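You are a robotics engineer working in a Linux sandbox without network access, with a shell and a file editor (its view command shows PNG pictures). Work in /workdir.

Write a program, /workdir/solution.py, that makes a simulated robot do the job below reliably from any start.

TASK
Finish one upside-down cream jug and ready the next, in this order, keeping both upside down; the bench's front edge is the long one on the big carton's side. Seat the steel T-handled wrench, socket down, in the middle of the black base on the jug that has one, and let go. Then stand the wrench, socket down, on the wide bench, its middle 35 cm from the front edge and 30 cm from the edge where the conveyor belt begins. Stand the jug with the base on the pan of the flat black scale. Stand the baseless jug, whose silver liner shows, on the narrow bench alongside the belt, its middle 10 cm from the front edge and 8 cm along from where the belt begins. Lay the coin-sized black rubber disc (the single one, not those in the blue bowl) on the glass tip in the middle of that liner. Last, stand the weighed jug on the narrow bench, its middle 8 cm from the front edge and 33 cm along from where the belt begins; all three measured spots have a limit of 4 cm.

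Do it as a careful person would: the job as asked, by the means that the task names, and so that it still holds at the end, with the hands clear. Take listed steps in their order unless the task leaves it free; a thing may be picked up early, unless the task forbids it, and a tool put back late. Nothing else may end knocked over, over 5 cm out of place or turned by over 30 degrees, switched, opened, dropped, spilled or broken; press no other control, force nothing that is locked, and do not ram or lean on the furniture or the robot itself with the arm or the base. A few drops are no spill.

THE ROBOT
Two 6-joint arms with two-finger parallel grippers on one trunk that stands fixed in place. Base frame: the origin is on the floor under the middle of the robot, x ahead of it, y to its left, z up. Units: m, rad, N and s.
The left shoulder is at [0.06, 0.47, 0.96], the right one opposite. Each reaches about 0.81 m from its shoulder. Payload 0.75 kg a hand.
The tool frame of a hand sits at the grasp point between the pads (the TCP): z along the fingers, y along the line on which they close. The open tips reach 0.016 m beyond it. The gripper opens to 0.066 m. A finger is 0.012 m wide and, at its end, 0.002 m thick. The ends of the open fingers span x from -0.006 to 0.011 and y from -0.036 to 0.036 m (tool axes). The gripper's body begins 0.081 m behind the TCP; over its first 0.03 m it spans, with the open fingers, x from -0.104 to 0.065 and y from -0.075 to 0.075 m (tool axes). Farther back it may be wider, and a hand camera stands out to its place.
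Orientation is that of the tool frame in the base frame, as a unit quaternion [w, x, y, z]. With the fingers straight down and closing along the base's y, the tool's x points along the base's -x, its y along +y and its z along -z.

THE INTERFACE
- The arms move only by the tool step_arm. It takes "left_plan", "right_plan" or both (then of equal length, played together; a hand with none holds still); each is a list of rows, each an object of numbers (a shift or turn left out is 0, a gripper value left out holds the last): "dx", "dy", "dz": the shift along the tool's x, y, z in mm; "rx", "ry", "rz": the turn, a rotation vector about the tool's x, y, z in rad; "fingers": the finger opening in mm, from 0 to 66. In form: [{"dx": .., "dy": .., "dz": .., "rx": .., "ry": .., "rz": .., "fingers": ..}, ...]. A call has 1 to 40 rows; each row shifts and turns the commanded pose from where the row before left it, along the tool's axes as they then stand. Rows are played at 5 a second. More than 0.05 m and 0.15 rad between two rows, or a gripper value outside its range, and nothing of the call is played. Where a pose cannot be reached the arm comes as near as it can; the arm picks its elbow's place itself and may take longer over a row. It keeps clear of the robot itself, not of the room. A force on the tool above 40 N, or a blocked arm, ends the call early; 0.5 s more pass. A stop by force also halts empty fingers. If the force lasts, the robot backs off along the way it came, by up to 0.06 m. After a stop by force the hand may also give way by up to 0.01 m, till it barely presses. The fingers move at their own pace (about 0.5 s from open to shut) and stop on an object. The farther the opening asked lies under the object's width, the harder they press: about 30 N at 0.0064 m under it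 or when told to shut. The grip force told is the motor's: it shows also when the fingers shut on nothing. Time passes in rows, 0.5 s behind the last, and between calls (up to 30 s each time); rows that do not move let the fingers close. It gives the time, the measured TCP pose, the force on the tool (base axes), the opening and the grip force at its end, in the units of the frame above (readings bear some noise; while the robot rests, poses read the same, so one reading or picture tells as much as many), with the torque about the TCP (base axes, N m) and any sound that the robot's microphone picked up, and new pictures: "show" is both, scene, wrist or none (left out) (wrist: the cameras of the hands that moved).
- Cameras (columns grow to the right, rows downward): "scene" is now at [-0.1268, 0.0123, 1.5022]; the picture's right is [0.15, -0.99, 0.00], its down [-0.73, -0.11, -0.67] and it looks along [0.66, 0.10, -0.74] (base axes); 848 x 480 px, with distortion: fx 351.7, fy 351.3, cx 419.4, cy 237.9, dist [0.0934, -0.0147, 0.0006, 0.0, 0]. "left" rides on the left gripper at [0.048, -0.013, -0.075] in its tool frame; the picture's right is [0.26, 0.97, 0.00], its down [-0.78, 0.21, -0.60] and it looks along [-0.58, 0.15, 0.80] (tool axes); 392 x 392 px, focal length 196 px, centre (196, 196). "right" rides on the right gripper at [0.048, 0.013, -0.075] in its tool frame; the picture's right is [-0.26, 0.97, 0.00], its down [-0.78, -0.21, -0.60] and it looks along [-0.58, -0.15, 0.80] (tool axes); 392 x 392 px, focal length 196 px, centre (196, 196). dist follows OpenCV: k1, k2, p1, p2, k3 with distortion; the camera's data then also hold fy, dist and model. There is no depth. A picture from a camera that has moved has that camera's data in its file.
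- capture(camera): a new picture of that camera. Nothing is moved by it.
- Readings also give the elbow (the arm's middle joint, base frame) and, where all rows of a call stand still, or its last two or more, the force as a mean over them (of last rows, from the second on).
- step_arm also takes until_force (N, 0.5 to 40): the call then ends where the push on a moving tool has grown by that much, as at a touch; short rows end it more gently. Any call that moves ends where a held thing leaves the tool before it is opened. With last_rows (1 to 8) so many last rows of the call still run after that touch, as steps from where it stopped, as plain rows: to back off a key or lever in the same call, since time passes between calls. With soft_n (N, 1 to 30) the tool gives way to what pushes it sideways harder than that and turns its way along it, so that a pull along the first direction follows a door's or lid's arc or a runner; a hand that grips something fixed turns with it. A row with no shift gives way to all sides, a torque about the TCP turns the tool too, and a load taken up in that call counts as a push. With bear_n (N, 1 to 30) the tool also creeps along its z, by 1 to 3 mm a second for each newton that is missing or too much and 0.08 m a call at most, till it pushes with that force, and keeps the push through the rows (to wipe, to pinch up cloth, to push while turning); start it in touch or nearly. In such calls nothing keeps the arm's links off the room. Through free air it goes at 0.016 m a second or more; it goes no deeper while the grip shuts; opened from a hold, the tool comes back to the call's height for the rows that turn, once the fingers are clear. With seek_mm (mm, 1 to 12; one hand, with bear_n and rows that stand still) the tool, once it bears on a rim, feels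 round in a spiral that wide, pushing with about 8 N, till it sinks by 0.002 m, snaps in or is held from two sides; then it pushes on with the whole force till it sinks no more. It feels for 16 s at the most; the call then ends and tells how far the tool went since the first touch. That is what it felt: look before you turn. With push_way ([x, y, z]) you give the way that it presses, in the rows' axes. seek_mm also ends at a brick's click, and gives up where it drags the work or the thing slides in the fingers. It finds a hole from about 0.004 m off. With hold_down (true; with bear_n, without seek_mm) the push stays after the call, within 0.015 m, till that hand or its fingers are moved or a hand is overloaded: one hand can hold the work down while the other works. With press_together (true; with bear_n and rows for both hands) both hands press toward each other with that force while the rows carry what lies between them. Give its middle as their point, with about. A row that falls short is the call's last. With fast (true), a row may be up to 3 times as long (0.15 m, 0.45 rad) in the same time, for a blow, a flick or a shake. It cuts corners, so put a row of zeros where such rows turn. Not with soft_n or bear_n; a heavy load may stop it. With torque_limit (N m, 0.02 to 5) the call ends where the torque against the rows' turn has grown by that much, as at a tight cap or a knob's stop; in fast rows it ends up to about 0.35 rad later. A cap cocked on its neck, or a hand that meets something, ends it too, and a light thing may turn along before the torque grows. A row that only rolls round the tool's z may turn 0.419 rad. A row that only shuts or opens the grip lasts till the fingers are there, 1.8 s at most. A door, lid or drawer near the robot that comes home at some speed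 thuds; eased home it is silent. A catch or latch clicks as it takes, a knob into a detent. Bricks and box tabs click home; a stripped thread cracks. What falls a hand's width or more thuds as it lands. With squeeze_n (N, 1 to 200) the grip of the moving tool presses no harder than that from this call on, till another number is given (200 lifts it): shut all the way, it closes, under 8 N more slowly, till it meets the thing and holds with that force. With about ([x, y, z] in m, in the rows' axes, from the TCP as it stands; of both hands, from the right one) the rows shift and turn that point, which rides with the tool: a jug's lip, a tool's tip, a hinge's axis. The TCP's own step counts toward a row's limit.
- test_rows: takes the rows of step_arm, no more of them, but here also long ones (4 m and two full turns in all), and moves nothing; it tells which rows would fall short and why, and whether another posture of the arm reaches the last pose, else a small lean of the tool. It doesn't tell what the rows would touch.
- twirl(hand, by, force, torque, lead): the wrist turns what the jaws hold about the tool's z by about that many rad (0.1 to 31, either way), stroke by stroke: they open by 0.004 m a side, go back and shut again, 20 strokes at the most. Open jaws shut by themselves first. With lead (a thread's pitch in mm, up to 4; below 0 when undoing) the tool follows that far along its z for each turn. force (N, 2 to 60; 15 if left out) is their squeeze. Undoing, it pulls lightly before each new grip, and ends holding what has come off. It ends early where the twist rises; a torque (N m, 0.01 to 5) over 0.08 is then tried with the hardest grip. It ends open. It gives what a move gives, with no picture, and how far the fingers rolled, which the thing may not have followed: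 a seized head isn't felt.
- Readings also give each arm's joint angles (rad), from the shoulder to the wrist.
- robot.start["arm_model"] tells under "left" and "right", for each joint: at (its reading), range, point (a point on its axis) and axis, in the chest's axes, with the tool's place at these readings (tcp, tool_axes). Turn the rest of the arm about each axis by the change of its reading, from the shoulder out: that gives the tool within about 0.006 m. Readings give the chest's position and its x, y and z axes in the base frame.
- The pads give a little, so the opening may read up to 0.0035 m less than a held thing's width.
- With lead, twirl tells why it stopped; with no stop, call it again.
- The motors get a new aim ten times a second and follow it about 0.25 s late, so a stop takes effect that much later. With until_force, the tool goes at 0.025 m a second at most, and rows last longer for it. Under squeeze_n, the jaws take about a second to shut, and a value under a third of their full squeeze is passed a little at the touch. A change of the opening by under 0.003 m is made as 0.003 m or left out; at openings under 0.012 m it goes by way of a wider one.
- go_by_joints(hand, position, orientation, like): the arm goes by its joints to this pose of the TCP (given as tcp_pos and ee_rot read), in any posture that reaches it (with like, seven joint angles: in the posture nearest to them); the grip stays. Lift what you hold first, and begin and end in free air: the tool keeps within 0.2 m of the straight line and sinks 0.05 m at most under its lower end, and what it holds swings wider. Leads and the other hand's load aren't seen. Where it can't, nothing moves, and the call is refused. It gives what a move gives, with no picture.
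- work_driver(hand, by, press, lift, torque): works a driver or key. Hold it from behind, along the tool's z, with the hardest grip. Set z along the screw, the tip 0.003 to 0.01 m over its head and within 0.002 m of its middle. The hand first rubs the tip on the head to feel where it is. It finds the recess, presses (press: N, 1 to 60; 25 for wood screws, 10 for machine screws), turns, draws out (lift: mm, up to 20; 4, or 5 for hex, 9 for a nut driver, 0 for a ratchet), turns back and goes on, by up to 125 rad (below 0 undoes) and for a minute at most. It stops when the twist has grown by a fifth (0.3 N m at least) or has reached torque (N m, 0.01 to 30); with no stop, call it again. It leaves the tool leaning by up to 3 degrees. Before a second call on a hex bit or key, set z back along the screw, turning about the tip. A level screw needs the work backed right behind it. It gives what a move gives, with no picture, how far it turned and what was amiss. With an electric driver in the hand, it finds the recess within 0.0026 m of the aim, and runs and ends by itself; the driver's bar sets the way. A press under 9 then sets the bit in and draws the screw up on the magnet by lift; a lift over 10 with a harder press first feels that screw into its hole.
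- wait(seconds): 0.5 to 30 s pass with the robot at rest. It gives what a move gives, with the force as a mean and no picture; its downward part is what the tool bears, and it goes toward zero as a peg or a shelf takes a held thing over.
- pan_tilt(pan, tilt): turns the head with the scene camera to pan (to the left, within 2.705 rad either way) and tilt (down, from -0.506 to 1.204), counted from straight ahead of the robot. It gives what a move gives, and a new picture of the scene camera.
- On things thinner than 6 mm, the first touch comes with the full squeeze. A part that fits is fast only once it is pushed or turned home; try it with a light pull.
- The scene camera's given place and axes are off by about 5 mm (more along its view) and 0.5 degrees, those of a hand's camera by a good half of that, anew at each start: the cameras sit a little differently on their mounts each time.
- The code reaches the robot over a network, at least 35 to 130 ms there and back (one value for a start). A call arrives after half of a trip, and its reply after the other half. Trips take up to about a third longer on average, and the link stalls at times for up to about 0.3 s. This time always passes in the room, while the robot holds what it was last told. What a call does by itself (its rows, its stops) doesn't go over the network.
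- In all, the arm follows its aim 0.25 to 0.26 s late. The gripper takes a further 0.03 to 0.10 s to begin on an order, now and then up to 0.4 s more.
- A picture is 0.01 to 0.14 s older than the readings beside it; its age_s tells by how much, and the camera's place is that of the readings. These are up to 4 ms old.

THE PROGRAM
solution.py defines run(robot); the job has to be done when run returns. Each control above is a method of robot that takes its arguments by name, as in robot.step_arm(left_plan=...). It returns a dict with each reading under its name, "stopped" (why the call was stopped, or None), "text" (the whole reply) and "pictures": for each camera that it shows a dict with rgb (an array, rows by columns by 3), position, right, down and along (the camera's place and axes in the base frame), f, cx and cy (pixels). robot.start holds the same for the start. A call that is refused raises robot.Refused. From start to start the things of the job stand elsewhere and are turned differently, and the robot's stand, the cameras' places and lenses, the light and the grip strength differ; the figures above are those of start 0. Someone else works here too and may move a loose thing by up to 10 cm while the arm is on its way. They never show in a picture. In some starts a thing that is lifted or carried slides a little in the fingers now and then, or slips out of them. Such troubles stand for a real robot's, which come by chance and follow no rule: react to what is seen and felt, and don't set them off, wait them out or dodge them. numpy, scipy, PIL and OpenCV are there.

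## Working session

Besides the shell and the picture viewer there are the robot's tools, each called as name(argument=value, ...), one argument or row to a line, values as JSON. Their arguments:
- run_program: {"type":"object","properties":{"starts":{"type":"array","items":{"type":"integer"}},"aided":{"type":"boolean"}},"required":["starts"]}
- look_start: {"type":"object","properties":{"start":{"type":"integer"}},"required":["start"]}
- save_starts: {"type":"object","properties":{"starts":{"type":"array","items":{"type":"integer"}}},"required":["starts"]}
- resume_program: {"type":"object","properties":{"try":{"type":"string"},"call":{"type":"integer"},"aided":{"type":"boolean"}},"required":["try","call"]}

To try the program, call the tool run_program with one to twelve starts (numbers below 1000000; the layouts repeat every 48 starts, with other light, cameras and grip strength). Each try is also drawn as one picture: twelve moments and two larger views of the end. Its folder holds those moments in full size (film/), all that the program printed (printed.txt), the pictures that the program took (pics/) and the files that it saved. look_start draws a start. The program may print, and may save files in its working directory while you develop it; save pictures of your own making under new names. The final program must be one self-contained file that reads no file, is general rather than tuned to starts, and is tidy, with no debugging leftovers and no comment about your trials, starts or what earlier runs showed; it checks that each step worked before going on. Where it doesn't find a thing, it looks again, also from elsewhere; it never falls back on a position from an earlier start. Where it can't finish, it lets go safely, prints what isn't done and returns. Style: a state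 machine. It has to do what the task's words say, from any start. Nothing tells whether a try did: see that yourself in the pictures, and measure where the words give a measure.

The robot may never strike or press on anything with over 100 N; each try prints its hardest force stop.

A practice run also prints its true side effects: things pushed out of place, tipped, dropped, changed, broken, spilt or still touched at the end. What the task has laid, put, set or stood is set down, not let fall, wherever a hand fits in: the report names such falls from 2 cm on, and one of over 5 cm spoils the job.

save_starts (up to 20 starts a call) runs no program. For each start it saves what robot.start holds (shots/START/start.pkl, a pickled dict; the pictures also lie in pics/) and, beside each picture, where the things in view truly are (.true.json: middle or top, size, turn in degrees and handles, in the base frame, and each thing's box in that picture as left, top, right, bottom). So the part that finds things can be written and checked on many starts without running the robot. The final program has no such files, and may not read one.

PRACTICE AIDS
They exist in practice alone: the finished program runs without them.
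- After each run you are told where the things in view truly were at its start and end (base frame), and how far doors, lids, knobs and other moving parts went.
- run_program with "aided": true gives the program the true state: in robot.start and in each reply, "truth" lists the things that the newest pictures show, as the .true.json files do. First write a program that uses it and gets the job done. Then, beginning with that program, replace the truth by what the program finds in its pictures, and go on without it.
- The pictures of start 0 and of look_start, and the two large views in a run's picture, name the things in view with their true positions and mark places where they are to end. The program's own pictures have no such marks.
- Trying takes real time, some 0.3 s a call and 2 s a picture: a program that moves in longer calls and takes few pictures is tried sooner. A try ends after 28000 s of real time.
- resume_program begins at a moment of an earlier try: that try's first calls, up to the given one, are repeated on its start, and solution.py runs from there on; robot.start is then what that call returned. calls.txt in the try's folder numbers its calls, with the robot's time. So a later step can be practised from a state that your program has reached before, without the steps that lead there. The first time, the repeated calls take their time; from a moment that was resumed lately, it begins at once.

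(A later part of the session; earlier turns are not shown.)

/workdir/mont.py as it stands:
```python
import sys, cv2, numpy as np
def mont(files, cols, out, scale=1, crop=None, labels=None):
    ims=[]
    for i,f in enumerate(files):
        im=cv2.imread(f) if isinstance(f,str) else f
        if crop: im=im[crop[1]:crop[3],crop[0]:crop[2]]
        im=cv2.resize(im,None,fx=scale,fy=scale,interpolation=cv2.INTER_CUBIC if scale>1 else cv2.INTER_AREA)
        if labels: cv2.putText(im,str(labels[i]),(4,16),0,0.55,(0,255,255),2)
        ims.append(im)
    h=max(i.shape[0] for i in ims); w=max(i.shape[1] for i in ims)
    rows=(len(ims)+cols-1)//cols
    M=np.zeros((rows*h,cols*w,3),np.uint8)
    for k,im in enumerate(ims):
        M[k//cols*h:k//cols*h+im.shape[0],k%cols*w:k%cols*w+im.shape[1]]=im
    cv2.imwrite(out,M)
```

```bash
cd /workdir; cat > tab.py <<'E'
import json,pickle,glob,numpy as np,collections
names=collections.Counter()
for i in range(30):
    T={}
    for c in ['scene','left','right']:
        for t in json.load(open(f'shots/{i}/pics/000_{c}.true.json'))['things']:
            names[t['name']]+=1
            if t['name']=='jug base' and t['tilt']!=0: 
                T.setdefault('stack',t); continue
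            T.setdefault(t['name'],t)
    d=pickle.load(open(f'shots/{i}/start.pkl','rb'))
    b=T.get('end bench')
    s=f"{i:2d} "
    if b:
        a=np.radians(b['yaw']+90); R=np.array([[np.cos(a),-np.sin(a)],[np.sin(a),np.cos(a)]])
        o=np.array(b['top'][:2])+R@np.array([-0.41,-0.73])
        s+=f"o {np.round(o,3)} {b['yaw']} z{b['top'][2]}"
    else:
        R=np.eye(2); o=np.zeros(2); b={'yaw':-90}; s+=' no bench '
    for n in ['socket wrench','jug base','baseless vacuum jug','glass tip of the liner','rubber tip guard','stack']:
        t=T.get(n)
        if t is None: s+=' -'; continue
        p=R.T@(np.array(t.get('centre',t.get('top'))[:2])-o)
        s+=f"| {n[:4]} {p[0]:.3f} {p[1]:.3f} {t['yaw']-b['yaw']-90:.0f} "
    print(s, d['head pan, tilt'], np.round(d['pictures']['scene']['position'],2), round(d['pictures']['scene']['f']), round(d['pictures']['left']['f']), round(d['pictures']['right']['f']))
print(names)
E
python3 tab.py
```

```text
 0 o [0.37 0.07] -90.0 z0.72| sock 0.068 -0.358 -136 | jug  0.058 -0.192 78 | base 0.094 0.079 -173 | glas 0.119 0.082 67 | rubb 0.060 -0.280 -90 | stac 0.139 -0.520 -52  [0.152, 0.838] [-0.13  0.01  1.5 ] 352 196 196
 1 o [0.32 0.12] -90.0 z0.72| sock 0.068 -0.358 -136 | jug  0.058 -0.192 78 | base 0.154 0.059 9 | glas 0.129 0.055 -110 | rubb 0.060 -0.280 -90 | stac 0.139 -0.520 -52  [-0.082, 0.956] [-0.13 -0.01  1.49] 342 196 196
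 2 o [0.37 0.07] -90.0 z0.72| sock 0.068 -0.358 -136 | jug  0.058 -0.192 78 | base 0.190 0.063 -1 | glas 0.165 0.064 -121 | rubb 0.060 -0.280 -90 | stac 0.139 -0.520 -52  [-0.241, 0.904] [-0.13 -0.02  1.5 ] 295 196 196
 3  no bench | sock 0.438 -0.288 -136 | jug  0.428 -0.122 78 | base 0.549 0.148 -4 | glas 0.524 0.150 -124 | rubb 0.430 -0.210 -90 | stac 0.509 -0.450 -52  [0.082, 0.798] [-0.12  0.01  1.51] 329 196 196
 4  no bench | sock 0.388 -0.288 -136 | jug  0.378 -0.122 78 | base 0.454 0.110 180 | glas 0.479 0.110 60 | rubb 0.380 -0.210 -90 | stac 0.459 -0.450 -52  [-0.023, 1.007] [-0.14 -0.    1.49] 304 196 196
 5  no bench | sock 0.338 -0.288 -136 | jug  0.328 -0.122 78 | base 0.411 0.114 178 | glas 0.436 0.113 58 | rubb 0.330 -0.210 -90 | stac 0.409 -0.450 -52  [-0.356, 0.967] [-0.14 -0.03  1.49] 297 196 196
 6  no bench | sock 0.388 -0.338 -136 | jug  0.378 -0.172 78 | base 0.438 0.067 0 | glas 0.413 0.067 -120 | rubb 0.380 -0.260 -90 | stac 0.459 -0.500 -52  [-0.361, 0.956] [-0.14 -0.03  1.49] 311 196 196
 7  no bench | sock 0.388 -0.338 -136 | jug  0.378 -0.172 78 | base 0.445 0.074 180 | glas 0.470 0.074 60 | rubb 0.380 -0.260 -90 | stac 0.459 -0.500 -52  [-0.318, 0.92] [-0.13 -0.02  1.5 ] 366 196 196
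 8 o [0.32 0.02] -90.0 z0.72| sock 0.068 -0.358 -136 | jug  0.058 -0.192 78 | base 0.105 0.067 -168 | glas 0.129 0.072 72 | rubb 0.060 -0.280 -90 | stac 0.139 -0.520 -52  [-0.384, 0.824] [-0.13 -0.03  1.5 ] 348 196 196
 9 o [0.32 0.07] -90.0 z0.72| sock 0.068 -0.358 -136 | jug  0.058 -0.192 78 | base 0.179 0.065 -14 | glas 0.155 0.071 -134 | rubb 0.060 -0.280 -90 | stac 0.139 -0.520 -52  [-0.253, 0.82] [-0.13 -0.02  1.5 ] 364 196 196
10 o [0.27 0.02] -90.0 z0.72| sock 0.068 -0.358 -136 | jug  0.058 -0.192 78 | base 0.179 0.083 -4 | glas 0.154 0.085 -124 | rubb 0.060 -0.280 -90 | stac 0.139 -0.520 -52  [-0.257, 0.916] [-0.13 -0.02  1.5 ] 349 196 196
11  no bench | sock 0.388 -0.288 -136 | jug  0.378 -0.122 78 | base 0.488 0.122 4 | glas 0.463 0.120 -116 | rubb 0.380 -0.210 -90 | stac 0.459 -0.450 -52  [-0.244, 0.967] [-0.14 -0.02  1.49] 332 196 196
12 o [0.37 0.02] -90.0 z0.72| sock 0.068 -0.358 -136 | jug  0.058 -0.192 78 | base 0.122 0.077 -4 | glas 0.097 0.079 -124 | rubb 0.060 -0.280 -90 | stac 0.139 -0.520 -52  [-0.017, 0.726] [-0.12 -0.    1.51] 385 196 196
13 o [0.27 0.02] -90.0 z0.72| sock 0.068 -0.358 -136 | jug  0.058 -0.192 78 | base 0.114 0.055 178 | glas 0.139 0.054 58 | rubb 0.060 -0.280 -90 | stac 0.139 -0.520 -52  [-0.176, 0.864] [-0.13 -0.01  1.5 ] 312 196 196
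14 o [0.32 0.07] -90.0 z0.72| sock 0.068 -0.358 -136 | jug  0.058 -0.192 78 | base 0.123 0.059 -179 | glas 0.148 0.060 61 | rubb 0.060 -0.280 -90 | stac 0.139 -0.520 -52  [-0.22, 0.822] [-0.13 -0.02  1.5 ] 331 196 196
15 o [0.32 0.12] -90.0 z0.72| sock 0.068 -0.358 -136 | jug  0.058 -0.192 78 | base 0.159 0.063 -11 | glas 0.135 0.068 -131 | rubb 0.060 -0.280 -90 | stac 0.139 -0.520 -52  [-0.054, 0.958] [-0.13 -0.    1.49] 380 196 196
16  no bench | sock 0.388 -0.288 -136 | jug  0.378 -0.122 78 | base 0.522 0.135 -2 | glas 0.497 0.136 -122 | rubb 0.380 -0.210 -90 | stac 0.459 -0.450 -52  [0.112, 0.721] [-0.12  0.01  1.51] 308 196 196
17  no bench | sock 0.388 -0.288 -136 | jug  0.378 -0.122 78 | base 0.513 0.150 2 | glas 0.488 0.149 -118 | rubb 0.380 -0.210 -90 | stac 0.459 -0.450 -52  [-0.093, 0.862] [-0.13 -0.01  1.5 ] 283 196 196
18  no bench | sock 0.338 -0.288 -136 | jug  0.328 -0.122 78 | base 0.477 0.141 10 | glas 0.453 0.137 -110 | rubb 0.330 -0.210 -90 | stac 0.409 -0.450 -52  [0.052, 0.871] [-0.13  0.    1.5 ] 300 196 196
19  no bench | sock 0.438 -0.288 -136 | jug  0.428 -0.122 78 | base 0.525 0.139 -1 | glas 0.500 0.139 -121 | rubb 0.430 -0.210 -90 | stac 0.509 -0.450 -52  [0.003, 0.7] [-0.12  0.    1.51] 337 196 196
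20  no bench | sock 0.438 -0.288 -136 | jug  0.428 -0.122 78 | base 0.546 0.140 6 | glas 0.521 0.137 -114 | rubb 0.430 -0.210 -90 | stac 0.509 -0.450 -52  [-0.093, 0.745] [-0.12 -0.01  1.51] 331 196 196
21  no bench | sock 0.388 -0.288 -136 | jug  0.378 -0.122 78 | base 0.488 0.136 7 | glas 0.463 0.133 -113 | rubb 0.380 -0.210 -90 | stac 0.459 -0.450 -52  [-0.204, 0.813] [-0.13 -0.02  1.5 ] 285 196 196
22  no bench | sock 0.388 -0.338 -136 | jug  0.378 -0.172 78 | base 0.462 0.097 -175 | glas 0.487 0.099 65 | rubb 0.380 -0.260 -90 | stac 0.459 -0.500 -52  [-0.017, 0.866] [-0.13 -0.    1.5 ] 280 196 196
23  no bench | sock 0.388 -0.288 -136 | jug  0.378 -0.122 78 | base 0.522 0.153 5 | glas 0.497 0.151 -115 | rubb 0.380 -0.210 -90  - [-0.23, 0.892] [-0.13 -0.02  1.5 ] 357 196 196
24 o [0.27 0.07] -90.0 z0.72| sock 0.068 -0.358 -136 | jug  0.058 -0.192 78 | base 0.086 0.061 171 | glas 0.111 0.057 51 | rubb 0.060 -0.280 -90 | stac 0.139 -0.520 -52  [0.017, 0.986] [-0.13  0.    1.49] 356 196 196
25 o [0.32 0.02] -90.0 z0.72| sock 0.068 -0.358 -136 | jug  0.058 -0.192 78 | base 0.110 0.065 176 | glas 0.135 0.063 56 | rubb 0.060 -0.280 -90 | stac 0.139 -0.520 -52  [0.091, 0.894] [-0.13  0.01  1.5 ] 336 196 196
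26  no bench | sock 0.388 -0.238 -136 | jug  0.378 -0.072 78 | base 0.398 0.181 -174 | glas 0.423 0.184 66 | rubb 0.380 -0.160 -90 | stac 0.459 -0.400 -52  [0.211, 0.944] [-0.13  0.02  1.49] 314 196 196
27  no bench | sock 0.388 -0.338 -136 | jug  0.378 -0.172 78 | base 0.477 0.093 -3 | glas 0.452 0.094 -123 | rubb 0.380 -0.260 -90 | stac 0.459 -0.500 -52  [-0.199, 0.892] [-0.13 -0.02  1.5 ] 336 196 196
28 o [0.32 0.12] -90.0 z0.72| sock 0.068 -0.358 -136 | jug  0.058 -0.192 78 | base 0.076 0.075 -171 | glas 0.101 0.079 69 | rubb 0.060 -0.280 -90 | stac 0.139 -0.520 -52  [0.045, 0.806] [-0.12  0.    1.5 ] 345 196 196
29  no bench | sock 0.388 -0.288 -136 | jug  0.378 -0.122 78 | base 0.401 0.122 -175 | glas 0.426 0.124 65 | rubb 0.380 -0.210 -90 | stac 0.459 -0.450 -52  [-0.145, 0.735] [-0.12 -0.01  1.51] 295 196 196
Counter({'jug base': 510, 'jug lid': 105, 'socket wrench': 90, 'based vacuum jug': 90, 'baseless vacuum jug': 90, 'rubber tip guard': 90, 'glass tip of the liner': 90, 'end bench': 39, 'kitchen scale pan': 15, 'kitchen scale': 6})
```

View /workdir/runs/003_start1/pics/000_scene.png

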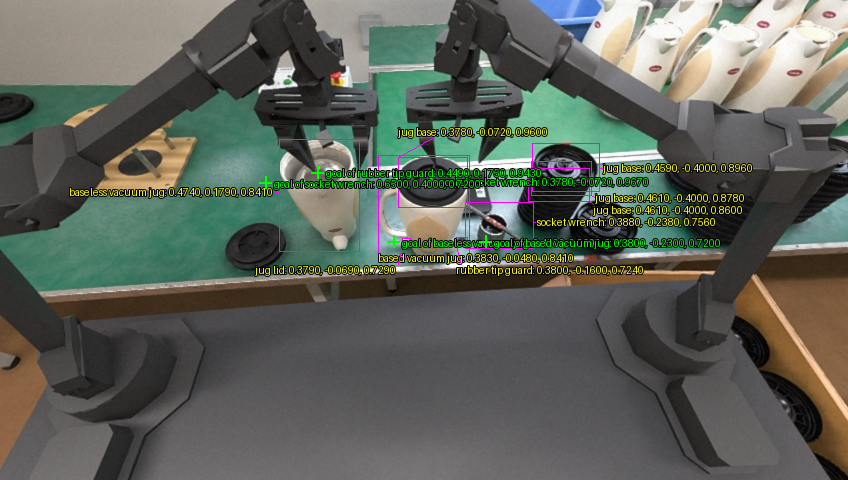

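```bash
cd /workdir; cat > solution.py <<'E'
import numpy as np, pickle, os, sys, time
from scipy.spatial.transform import Rotation as Rot
LOG=[]
def R_of(q): return Rot.from_quat([q[1],q[2],q[3],q[0]]).as_matrix()
def run(robot):
    print(os.getcwd(), os.listdir('.'), [a for a in dir(robot) if not a.startswith('_')], os.path.exists('/workdir/mont.py'))
    last=[robot.start]
    def rec(r,tag):
        LOG.append((tag,r)); last[0]=r
        return r
    cmd={h:(np.array(robot.start[h+'_tcp_pos']),R_of(robot.start[h+'_ee_rot'])) for h in ('left','right')}
    def rows(h,p,R,n=None):
        p0,R0=cmd[h]
        rv=Rot.from_matrix(R0.T@R).as_rotvec()
        n=n or int(max(1,np.ceil(np.linalg.norm(p-p0)/0.035),np.ceil(np.linalg.norm(rv)/0.12)))
        out=[];Rc=R0
        for i in range(n):
            d=Rc.T@(p-p0)/n*1000
            out.append(dict(dx=d[0],dy=d[1],dz=d[2],rx=rv[0]/n,ry=rv[1]/n,rz=rv[2]/n))
            Rc=Rc@Rot.from_rotvec(rv/n).as_matrix()
        cmd[h]=(np.array(p),R)
        return [{k:float(v) for k,v in r.items()} for r in out]
    def go(h,p,R,show='wrist'):
        t=time.time()
        r=robot.step_arm(**{h+'_plan':rows(h,np.array(p),R)},show=show)
        e=np.array(r[h+'_tcp_pos'])-p
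        print(h,p,'err',np.round(e*1000,1),np.round(np.degrees(Rot.from_matrix(R_of(r[h+'_ee_rot'])@R.T).as_rotvec()),2),r['stopped'],r['clock'],r[h+'_wrist_force'],round(time.time()-t,2))
        return rec(r,'go')
    D=np.diag([-1.,1,-1])
    def Rz(a): return Rot.from_euler('z',a,degrees=True).as_matrix()
    def Ry(a): return Rot.from_euler('y',a,degrees=True).as_matrix()
    r=go('left',[0.28,0.47,1.15],D)
    print(r['text']); print(r.keys())
    go('right',[0.28,-0.55,1.15],D)
    for pan,tilt in [(0,0.8),(0.3,0.7),(-0.35,0.8)]:
        rec(robot.pan_tilt(pan=pan,tilt=tilt),'pt')
    print(last[0]['text'])
    rec(robot.pan_tilt(pan=0,tilt=0.8),'pt')
    go('right',[0.40,-0.30,1.08],D)
    go('right',[0.43,-0.29,0.98],Rz(44)@D,'both')
    go('right',[0.43,-0.29,1.08],D)
    go('right',[0.43,-0.122,1.08],D)
    go('right',[0.43,-0.122,1.02],D,'both')
    go('right',[0.43,-0.122,1.08],D)
    go('right',[0.52,-0.2,1.06],Ry(-10)@D)
    go('right',[0.52,-0.2,1.06],Rz(60)@D)
    go('right',[0.28,-0.55,1.15],D)
    go('left',[0.46,0.15,1.08],D)
    go('left',[0.489,0.152,1.02],D,'both')
    go('left',[0.46,0.15,1.08],D)
    go('left',[0.35,0.35,1.0],Rz(-60)@Ry(-45)@D,'both')
    go('left',[0.38,0.33,0.88],Rz(-60)@Ry(-60)@D,'both')
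    r=robot.test_rows(left_plan=[dict(dz=600)])
    print(r)
    r=robot.capture(camera='scene'); print(r.keys(), r['text'])
    pickle.dump(LOG,open('log.pkl','wb'))
E
```

```text
(no output)
```

run_program(
  starts=[0],
  aided=true,
)

```text
start 0: the program ran to its end; ended at 36 s after 22 calls; force stops 0; side effects: none; picture: runs/004_start0/film.png
truly, at the start (base frame, m): socket wrench middle [0.438, -0.288, 0.756], turned -136.0 degrees; jug base middle [0.428, -0.122, 0.96], turned 78.0 degrees; end bench top [0.78, 0.8, 0.72], turned -90.0 degrees; based vacuum jug middle [0.433, -0.098, 0.841], turned 78.0 degrees; baseless vacuum jug middle [0.464, 0.149, 0.841], turned -173.0 degrees; rubber tip guard middle [0.43, -0.21, 0.724], turned -90.0 degrees; glass tip of the liner top [0.489, 0.152, 0.943], turned 67.0 degrees; jug base middle [0.509, -0.45, 0.896], turned -52.0 degrees; jug base middle [0.511, -0.45, 0.878], turned 80.0 degrees; jug base middle [0.511, -0.45, 0.86], turned -171.0 degrees; jug lid middle [0.429, -0.119, 0.729], turned to 0.0 degrees (shut 0.0, open 70.0); jug base middle [0.51, -0.45, 0.842], turned 35.0 degrees; jug base middle [0.511, -0.45, 0.824], turned 156.0 degrees
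truly, at the end (base frame, m): socket wrench middle [0.438, -0.288, 0.756], turned -136.0 degrees; jug base middle [0.428, -0.122, 0.96], turned 78.0 degrees; end bench top [0.78, 0.8, 0.72], turned -90.0 degrees; based vacuum jug middle [0.433, -0.098, 0.841], turned 78.0 degrees; baseless vacuum jug middle [0.464, 0.149, 0.841], turned -173.0 degrees; rubber tip guard middle [0.43, -0.21, 0.724], turned -90.0 degrees; glass tip of the liner top [0.489, 0.152, 0.943], turned 67.0 degrees; jug base middle [0.45, 0.33, 0.734], turned -90.0 degrees; jug lid middle [0.486, 0.152, 0.729], turned to 0.0 degrees (shut 0.0, open 70.0); jug base middle [0.509, -0.45, 0.896], turned -52.0 degrees; jug base middle [0.511, -0.45, 0.878], turned 80.0 degrees; jug base middle [0.511, -0.45, 0.86], turned -171.0 degrees; jug base middle [0.51, -0.45, 0.842], turned 35.0 degrees; jug base middle [0.426, -0.571, 0.77], turned 108.0 degrees; jug base middle [0.511, -0.45, 0.824], turned 156.0 degrees; jug base middle [0.426, -0.572, 0.752], turned 62.0 degrees
truly, parts that move: jug lid turns from 0 (shut) to 70 (open) degrees: 0 at the start, 0 to 0 on the way, 0 at the end; kitchen scale tare button slides from 0 (shut) to 2 (open) mm: -0 at the start, -0 to -0 on the way, -0 at the end
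m jug', 'centre': [0.464, 0.149, 0.841], 'size': [0.205, 0.155, 0.242], 'yaw': -173.0, 'tilt': 0, 'foot_top_z': [0.72, 0.962], 'handles': [[0.371, 0.137, 0.827]]}, {'name': 'rubber tip guard', 'centre': [0.43, -0.21, 0.724], 'size': [0.029, 0.029, 0.008], 'yaw': -90.0, 'tilt': 0, 'foot_top_z': [0.72, 0.728]}, {'name': 'glass tip of the liner', 'top': [0.489, 0.152, 0.943], 'size': [0.032, 0.032], 'yaw': 67.0}, {'name': 'jug base', 'centre': [0.45, 0.33, 0.734], 'size': [0.144, 0.144, 0.028], 'yaw': -90.0, 'tilt': 0, 'foot_top_z': [0.72, 0.748], 'handles': [[0.498, 0.33, 0.745], [0.402, 0.33, 0.745], [0.45, 0.33, 0.728]]}, {'name': 'jug lid', 'centre': [0.486, 0.152, 0.729], 'handles': [[0.422, 0.143, 0.722]], 'moves': 'turns', 'axis': [-0.13, 0.99, 0.0], 'pivot': [0.439, 0.146, 0.725], 'now': 0.0, 'shut_open': [0.0, 70.0]}, {'name': 'jug base', 'centre': [0.509, -0.45, 0.896], 'size': [0.144, 0.144, 0.028], 'yaw': -52.0, 'tilt': 180, 'foot_top_z': [0.882, 0.91], 'handles': [[0.471, -0.48, 0.885], [0.547, -0.421, 0.885], [0.509, -0.45, 0.902]]}, {'name': 'jug base', 'centre': [0.511, -0.45, 0.878], 'size': [0.144, 0.144, 0.028], 'yaw': 80.0, 'tilt': 180, 'foot_top_z': [0.864, 0.892], 'handles': [[0.558, -0.458, 0.867], [0.463, -0.441, 0.867], [0.511, -0.45, 0.884]]}, {'name': 'jug base', 'centre': [0.511, -0.45, 0.86], 'size': [0.144, 0.144, 0.028], 'yaw': -171.0, 'tilt': 180, 'foot_top_z': [0.846, 0.874], 'handles': [[0.503, -0.403, 0.849], [0.518, -0.497, 0.849], [0.511, -0.45, 0.866]]}, {'name': 'jug base', 'centre': [0.51, -0.45, 0.842], 'size': [0.144, 0.144, 0.028], 'yaw': 35.0, 'tilt': 180, 'foot_top_z': [0.828, 0.856], 'handles': [[0.537, -0.489, 0.831], [0.482, -0.41, 0.831], [0.51, -0.45, 0.848]]}, {'name': 'jug base', 'centre': [0.426, -0.571, 0.77], 'size': [0.144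, 0.144, 0.028], 'yaw': 108.0, 'tilt': 180, 'foot_top_z': [0.756, 0.784], 'handles': [[0.472, -0.557, 0.759], [0.38, -0.586, 0.759], [0.426, -0.571, 0.776]]}, {'name': 'jug base', 'centre': [0.511, -0.45, 0.824], 'size': [0.144, 0.144, 0.028], 'yaw': 156.0, 'tilt': 180, 'foot_top_z': [0.81, 0.838], 'handles': [[0.53, -0.406, 0.813], [0.491, -0.494, 0.813], [0.511, -0.45, 0.83]]}, {'name': 'jug base', 'centre': [0.426, -0.572, 0.752], 'size': [0.144, 0.144, 0.028], 'yaw': 62.0, 'tilt': 180, 'foot_top_z': [0.738, 0.766], 'handles': [[0.468, -0.594, 0.741], [0.383, -0.549, 0.741], [0.426, -0.572, 0.758]]}], 'pictures': {}}
dict_keys(['stopped', 'text', 'taken', 'truth', 'pictures']) taken
```

```bash
cd /workdir; ls runs/004_start0 runs/004_start0/*/; cut -c1-400 runs/004_start0/printed.txt | head -80; cat runs/004_start0/calls.txt | cut -c1-200
```

```text
runs/004_start0:
calls.txt
film
film.png
log.pkl
pics
printed.txt
solution.py

runs/004_start0/film/:
00_0s.png
01_6s.png
02_7s.png
03_10s.png
04_11s.png
05_15s.png
06_20s.png
07_27s.png
08_31s.png
09_36s.png
10_36s.png
11_36s.png

runs/004_start0/pics/:
000_left.json
000_left.png
000_right.json
000_right.png
000_scene.json
000_scene.png
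001_left.json
001_left.png
002_right.json
002_right.png
004_scene.json
004_scene.png
005_scene.json
005_scene.png
006_scene.json
006_scene.png
007_scene.json
007_scene.png
008_right.json
008_right.png
009_right.json
009_right.png
009_scene.json
009_scene.png
010_right.json
010_right.png
011_right.json
011_right.png
012_right.json
012_right.png
012_scene.json
012_scene.png
013_right.json
013_right.png
014_right.json
014_right.png
015_right.json
015_right.png
016_right.json
016_right.png
018_left.json
018_left.png
019_left.json
019_left.png
019_scene.json
019_scene.png
020_left.json
020_left.png
021_left.json
021_left.png
021_scene.json
021_scene.png
022_left.json
022_left.png
022_scene.json
022_scene.png
024_scene.json
024_scene.png
/workdir/runs/004_start0 ['.link', 'solution.py', 'printed.txt', 'pics'] ['Refused', 'start'] True
left [0.28, 0.47, 1.15] err [ 2.1  0.2 -2.4] [-1.03  0.34 -0.11] None 3.0 [9.0, -0.2, 5.1] 1.34
clock: 3.0
left_tcp_pos: [0.2821, 0.4702, 1.1476]
left_ee_rot: [-0.003, 0.001, 1.0, -0.009]
left_wrist_force: [9.0, -0.2, 5.1]
left_ft_torque: [0.09, -0.4, 0.03]
left_gripper_width: 0.0659
left_grip_force: 0.1
left_joint angles: [-0.016, -0.405, 0.0, 1.677, 0.017, 1.876, -0.014]
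left_elbow: [-0.0028, 0.4691, 1.259]
right_tcp_pos: [0.2946, -0.198, 1.1263]
right_ee_rot: [-0.003, -0.001, 1.0, -0.006]
right_wrist_force: [2.1, 1.2, 2.9]
right_ft_torque: [0.0, 0.15, 0.0]
right_gripper_width: 0.0659
right_grip_force: 0.0
right_joint angles: [0.862, 0.033, 0.0, 1.307, -0.003, 1.813, 0.859]
right_elbow: [0.1051, -0.4168, 1.2579]
left joints allow a turn about the tool's z of: [2.967, -2.967]
chest position: [-0.0001, -0.0002, 0.96]
chest axes: [[1.0, 0.0, 0.0], [0.0, 1.0, 0.0], [0.0, 0.0, 1.0]]
head pan, tilt: [0.152, 0.838]
dict_keys(['stopped', 'text', 'clock', 'left_tcp_pos', 'left_ee_rot', 'left_wrist_force', 'left_ft_torque', 'left_gripper_width', 'left_grip_force', 'left_joint angles', 'left_elbow', 'right_tcp_pos', 'right_ee_rot', 'right_wrist_force', 'right_ft_torque', 'right_gripper_width', 'right_grip_force', 'right_joint angles', 'right_elbow', "left joints allow a turn about the tool's z of", 'chest positi
right [0.28, -0.55, 1.15] err [-1.4  1.3 -3.6] [ 0.69  0.   -0.11] None 5.7 [-9.3, 2.5, -11.8] 1.39
clock: 9.6
left_tcp_pos: [0.2812, 0.4717, 1.1473]
left_ee_rot: [-0.004, -0.001, 1.0, -0.009]
left_wrist_force: [7.8, 0.0, 3.1]
left_ft_torque: [0.04, -0.28, 0.06]
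left_gripper_width: 0.0659
left_grip_force: 0.1
left_joint angles: [-0.023, -0.407, 0.0, 1.681, 0.019, 1.876, -0.017]
left_elbow: [-0.0041, 0.4681, 1.259]
right_tcp_pos: [0.279, -0.5505, 1.1477]
right_ee_rot: [0.001, 0.003, 1.0, 0.006]
right_wrist_force: [-5.9, 4.8, -8.6]
right_ft_torque: [-0.17, -0.28, -0.09]
right_gripper_width: 0.0659
right_grip_force: 0.0
right_joint angles: [-0.361, -0.372, 0.0, 1.649, 0.012, 1.866, -0.354]
right_elbow: [0.0099, -0.4511, 1.261]
chest position: [-0.0001, -0.0002, 0.96]
chest axes: [[1.0, 0.0, 0.0], [0.0, 1.0, 0.0], [0.0, 0.0, 1.0]]
head pan, tilt: [-0.349, 0.801]
right [0.4, -0.3, 1.08] err [-2.4 -0.8 -1.1] [ 0.23  0.57 -0.23] None 13.2 [-13.8, -7.2, -6.9] 1.35
right [0.43, -0.29, 0.98] err [-1.1  3.3  3.6] [ 0.36  0.02 -0.21] None 15.2 [-1.5, 0.5, 5.2] 1.62
right [0.43, -0.29, 1.08] err [-0.5  1.1 -9.2] [-0.11  1.03  0.46] None 17.1 [-7.2, -4.2, -10.0] 1.17
right [0.43, -0.122, 1.08] err [-0.1 -0.4  1.5] [ 0.46 -0.11  0.34] None 18.7 [-19.0, -17.4, -13.1] 1.08
right [0.43, -0.122, 1.02] err [  3.4   3.4 -12.3] [-0.69  1.15 -0.11] None 19.6 [21.7, 21.4, 7.4] 1.72
right [0.43, -0.122, 1.08] err [0.2 0.4 3.1] [ 0.57 -0.34 -0.11] None 20.6 [-17.0, -17.1, -11.7] 0.92
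right [0.52, -0.2, 1.06] err [  2.4   4.  -15.4] [-0.46  1.98 -0.04] None 22.0 [28.0, 19.0, 12.1] 0.75
right [0.52, -0.2, 1.06] err [-2.3  0.  -2.6] [  0.67  -0.94 -10.1 ] None 24.2 [-13.0, -7.1, -4.7] 0.97
right [0.28, -0.55, 1.15] err [-57.8  45.3 -13.4] [ 1.61 -1.61 -9.75] None 27.4 [7.5, -1.3, 7.8] 1.71
left [0.46, 0.15, 1.08] err [0.9 2.2 3.9] [-0.57  0.23  0.  ] None 30.3 [-11.6, 8.6, -6.5] 1.6
left [0.489, 0.152, 1.02] err [ -1.2  -1.6 -10.2] [0.34 1.49 0.  ] None 31.2 [20.6, -15.0, 8.0] 1.19
left [0.46, 0.15, 1.08] err [ 1.9  1.2 -6.4] [0.   0.92 0.  ] None 32.2 [-7.7, 7.0, -7.0] 0.53
left [0.35, 0.35, 1.0] err [ 2.9 -1.  -2.8] [-0.63  0.58  0.03] None 35.0 [12.3, -0.8, -1.4] 2.18
left [0.38, 0.33, 0.88] err [ 2.2 -1.9  5.3] [-0.3  -0.55 -0.3 ] None 36.3 [3.0, -0.7, 5.1] 1.52
{'stopped': None, 'text': 'left hand would fall short: row 1 (row 1: joint 2 at its end (1 is at the shoulder); short by 0.199 m and 0.0 rad; no clear posture reaches the last pose from here)', 'left hand would fall short': 'row 1 (row 1: joint 2 at its end (1 is at the shoulder); short by 0.199 m and 0.0 rad; no clear posture reaches the last pose from here)', 'truth': [{'name': 'socket wrench', 
dict_keys(['stopped', 'text', 'taken', 'truth', 'pictures']) taken
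1 3.0 s step_arm
2 5.7 s step_arm
3 6.8 s pan_tilt
4 8.1 s pan_tilt
5 9.6 s pan_tilt
6 10.9 s pan_tilt
7 13.2 s step_arm
8 15.2 s step_arm
9 17.1 s step_arm
10 18.7 s step_arm
11 19.6 s step_arm
12 20.6 s step_arm
13 22.0 s step_arm
14 24.2 s step_arm
15 27.4 s step_arm
16 30.3 s step_arm
17 31.2 s step_arm
18 32.2 s step_arm
19 35.0 s step_arm
20 36.3 s step_arm
21 36.4 s test_rows
22 36.4 s capture
```

View /workdir/runs/004_start0/film.png

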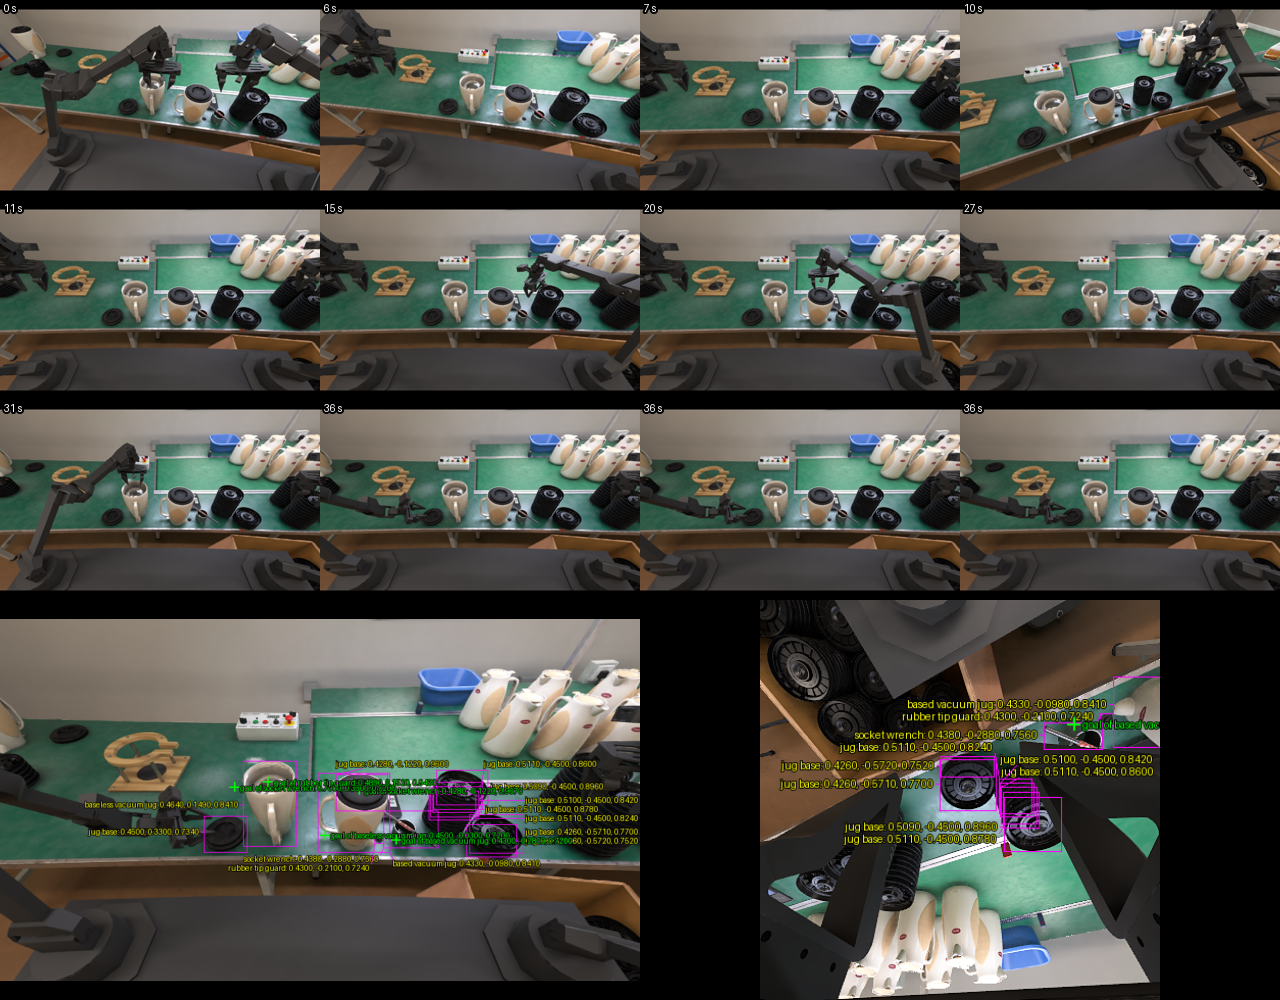

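```bash
cd /workdir; python3 -c "
from mont import *
P='runs/004_start0/pics/'
mont([P+'007_scene.png'],1,'view/b.png',scale=3,crop=(160,90,700,400))
n=['008_right','009_right','011_right','012_right','014_right','015_right','019_left','021_left','022_left']
mont([P+k+'.png' for k in n],3,'view/a.png',scale=1.5,labels=n)
"
```

```text
(no output)
```

View /workdir/view/a.png

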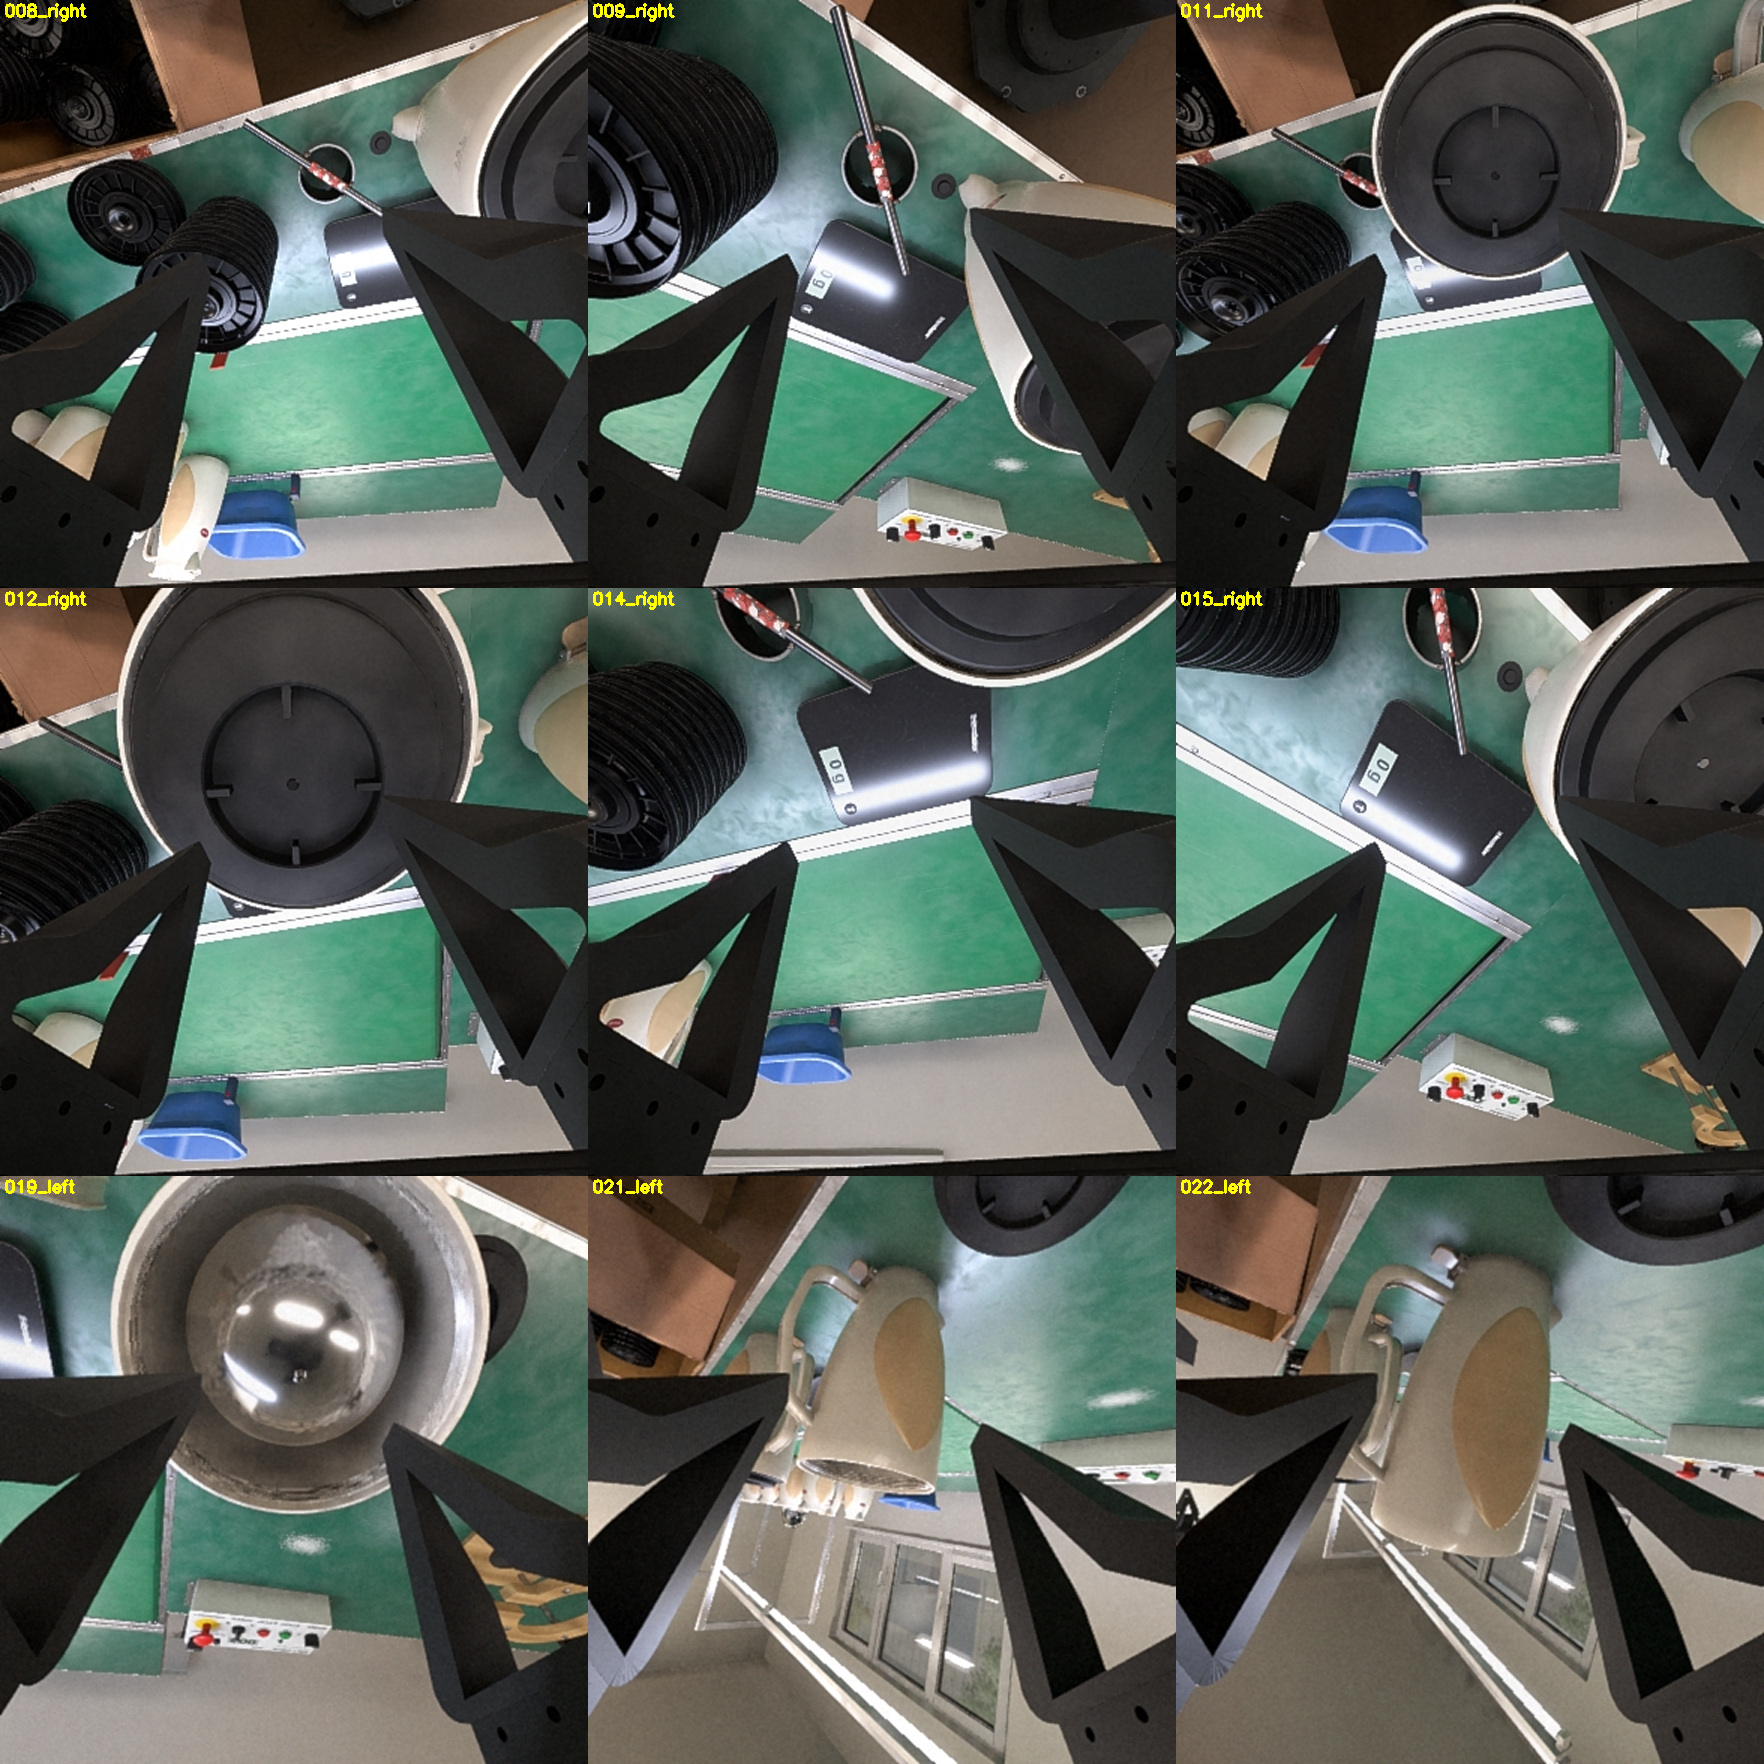

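View /workdir/view/b.png

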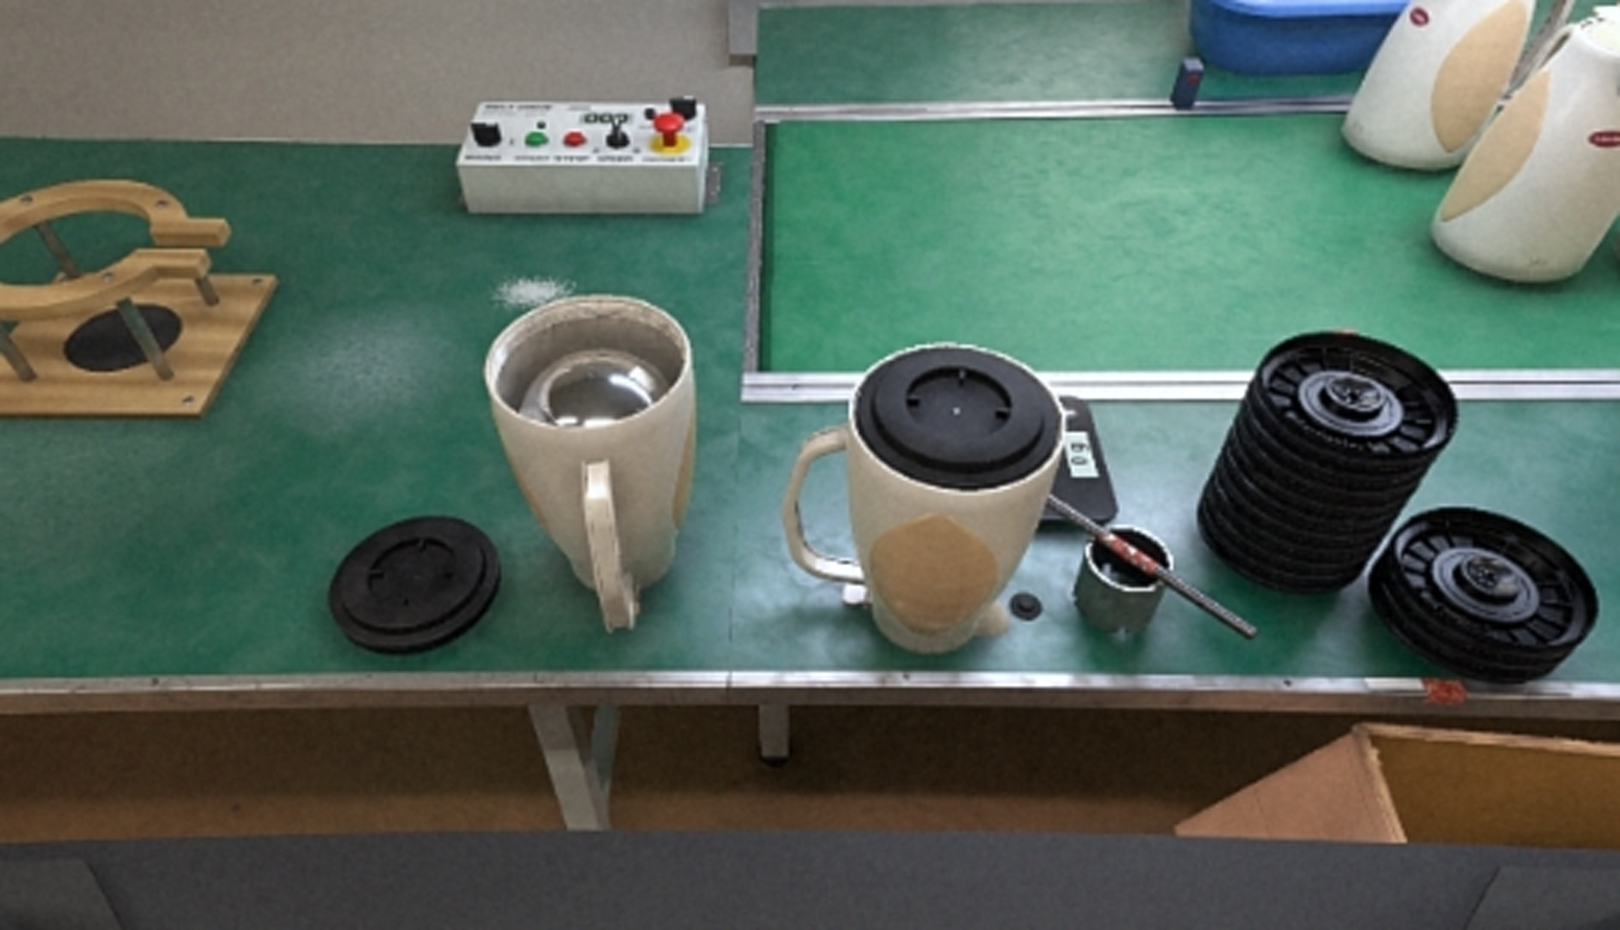

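```bash
cd /workdir; python3 -c "
import pickle
L=pickle.load(open('runs/004_start0/log.pkl','rb'))
seen=set()
for tag,r in L:
    for t in r['truth']:
        k=t['name']+str(t.get('centre',t.get('top')))
        if k not in seen and t['name']!='jug base':
            seen.add(k); print(t)
print([ (t['name'],t.get('box')) for t in L[10][1]['truth']])
print(L[10][1]['pictures'].keys())
"; grep -h -o '{"name": "kitchen scale[^}]*}' shots/*/pics/*scene.true.json | head -8
python3 -c "
from mont import *
P='runs/004_start0/pics/'
a=cv2.imread(P+'012_right.png')[20:240,70:330]
b=cv2.imread(P+'009_right.png')[0:220,100:330]
c=cv2.imread(P+'019_left.png')[30:200,110:280]
d=cv2.imread(P+'007_scene.png')[250:320,490:590]
f=lambda im,s:cv2.resize(np.uint8(255*(im/255.)**0.6),None,fx=s,fy=s,interpolation=cv2.INTER_CUBIC)
mont([f(a,3.3),f(b,3.3),f(c,4),f(d,8.5)],2,'view/a.png')
"
```

```text
{'name': 'socket wrench', 'centre': [0.438, -0.288, 0.756], 'size': [0.22, 0.07, 0.072], 'yaw': -136.0, 'tilt': 0, 'foot_top_z': [0.72, 0.792], 'handles': [[0.385, -0.339, 0.786], [0.491, -0.237, 0.786]]}
{'name': 'end bench', 'top': [0.78, 0.8, 0.72], 'size': [1.46, 0.82], 'yaw': -90.0}
{'name': 'based vacuum jug', 'centre': [0.433, -0.098, 0.841], 'size': [0.205, 0.155, 0.242], 'yaw': 78.0, 'tilt': 0, 'foot_top_z': [0.72, 0.962], 'handles': [[0.453, -0.006, 0.827]]}
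{'name': 'baseless vacuum jug', 'centre': [0.464, 0.149, 0.841], 'size': [0.205, 0.155, 0.242], 'yaw': -173.0, 'tilt': 0, 'foot_top_z': [0.72, 0.962], 'handles': [[0.371, 0.137, 0.827]]}
{'name': 'rubber tip guard', 'centre': [0.43, -0.21, 0.724], 'size': [0.029, 0.029, 0.008], 'yaw': -90.0, 'tilt': 0, 'foot_top_z': [0.72, 0.728]}
{'name': 'glass tip of the liner', 'top': [0.489, 0.152, 0.943], 'size': [0.032, 0.032], 'yaw': 67.0}
{'name': 'jug lid', 'centre': [0.429, -0.119, 0.729], 'handles': [[0.442, -0.055, 0.721]], 'moves': 'turns', 'axis': [0.98, -0.21, 0.0], 'pivot': [0.438, -0.073, 0.725], 'now': 0.0, 'shut_open': [0.0, 70.0]}
{'name': 'kitchen scale pan', 'top': [0.6, -0.182, 0.738], 'size': [0.146, 0.14], 'yaw': 0.0}
{'name': 'kitchen scale', 'centre': [0.6, -0.2, 0.729], 'size': [0.17, 0.22, 0.018], 'yaw': 0.0, 'tilt': 0, 'foot_top_z': [0.72, 0.738]}
{'name': 'kitchen scale tare button', 'centre': [0.655, -0.286, 0.739], 'handles': [[0.655, -0.286, 0.741]], 'moves': 'slides', 'axis': [0.0, 0.0, -1.0], 'now': -0.0, 'shut_open': [0.0, 0.002]}
{'name': 'jug lid', 'centre': [0.486, 0.152, 0.729], 'handles': [[0.422, 0.143, 0.722]], 'moves': 'turns', 'axis': [-0.13, 0.99, 0.0], 'pivot': [0.439, 0.146, 0.725], 'now': 0.0, 'shut_open': [0.0, 70.0]}
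[('socket wrench', None), ('jug base', None), ('end bench', None), ('based vacuum jug', None), ('baseless vacuum jug', None), ('rubber tip guard', None), ('glass tip of the liner', None), ('jug lid', None), ('kitchen scale', None), ('jug base', None), ('jug base', None), ('jug base', None), ('jug base', None), ('kitchen scale tare button', None), ('jug base', None), ('jug base', None)]
dict_keys(['scene', 'right'])
{"name": "kitchen scale pan", "top": [0.5, -0.232, 0.738], "size": [0.146, 0.14], "yaw": 0.0}
{"name": "kitchen scale pan", "top": [0.55, -0.132, 0.738], "size": [0.146, 0.14], "yaw": 0.0}
{"name": "kitchen scale", "centre": [0.5, -0.2, 0.729], "size": [0.17, 0.22, 0.018], "yaw": 0.0, "tilt": 0, "foot_top_z": [0.72, 0.738], "box": [507, 225, 529, 266]}
{"name": "kitchen scale", "centre": [0.5, -0.2, 0.729], "size": [0.17, 0.22, 0.018], "yaw": 0.0, "tilt": 0, "foot_top_z": [0.72, 0.738], "box": [517, 176, 541, 225]}
{"name": "kitchen scale pan", "top": [0.55, -0.132, 0.738], "size": [0.146, 0.14], "yaw": 0.0}
{"name": "kitchen scale pan", "top": [0.5, -0.182, 0.738], "size": [0.146, 0.14], "yaw": 0.0}
{"name": "kitchen scale pan", "top": [0.55, -0.232, 0.738], "size": [0.146, 0.14], "yaw": 0.0}
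```

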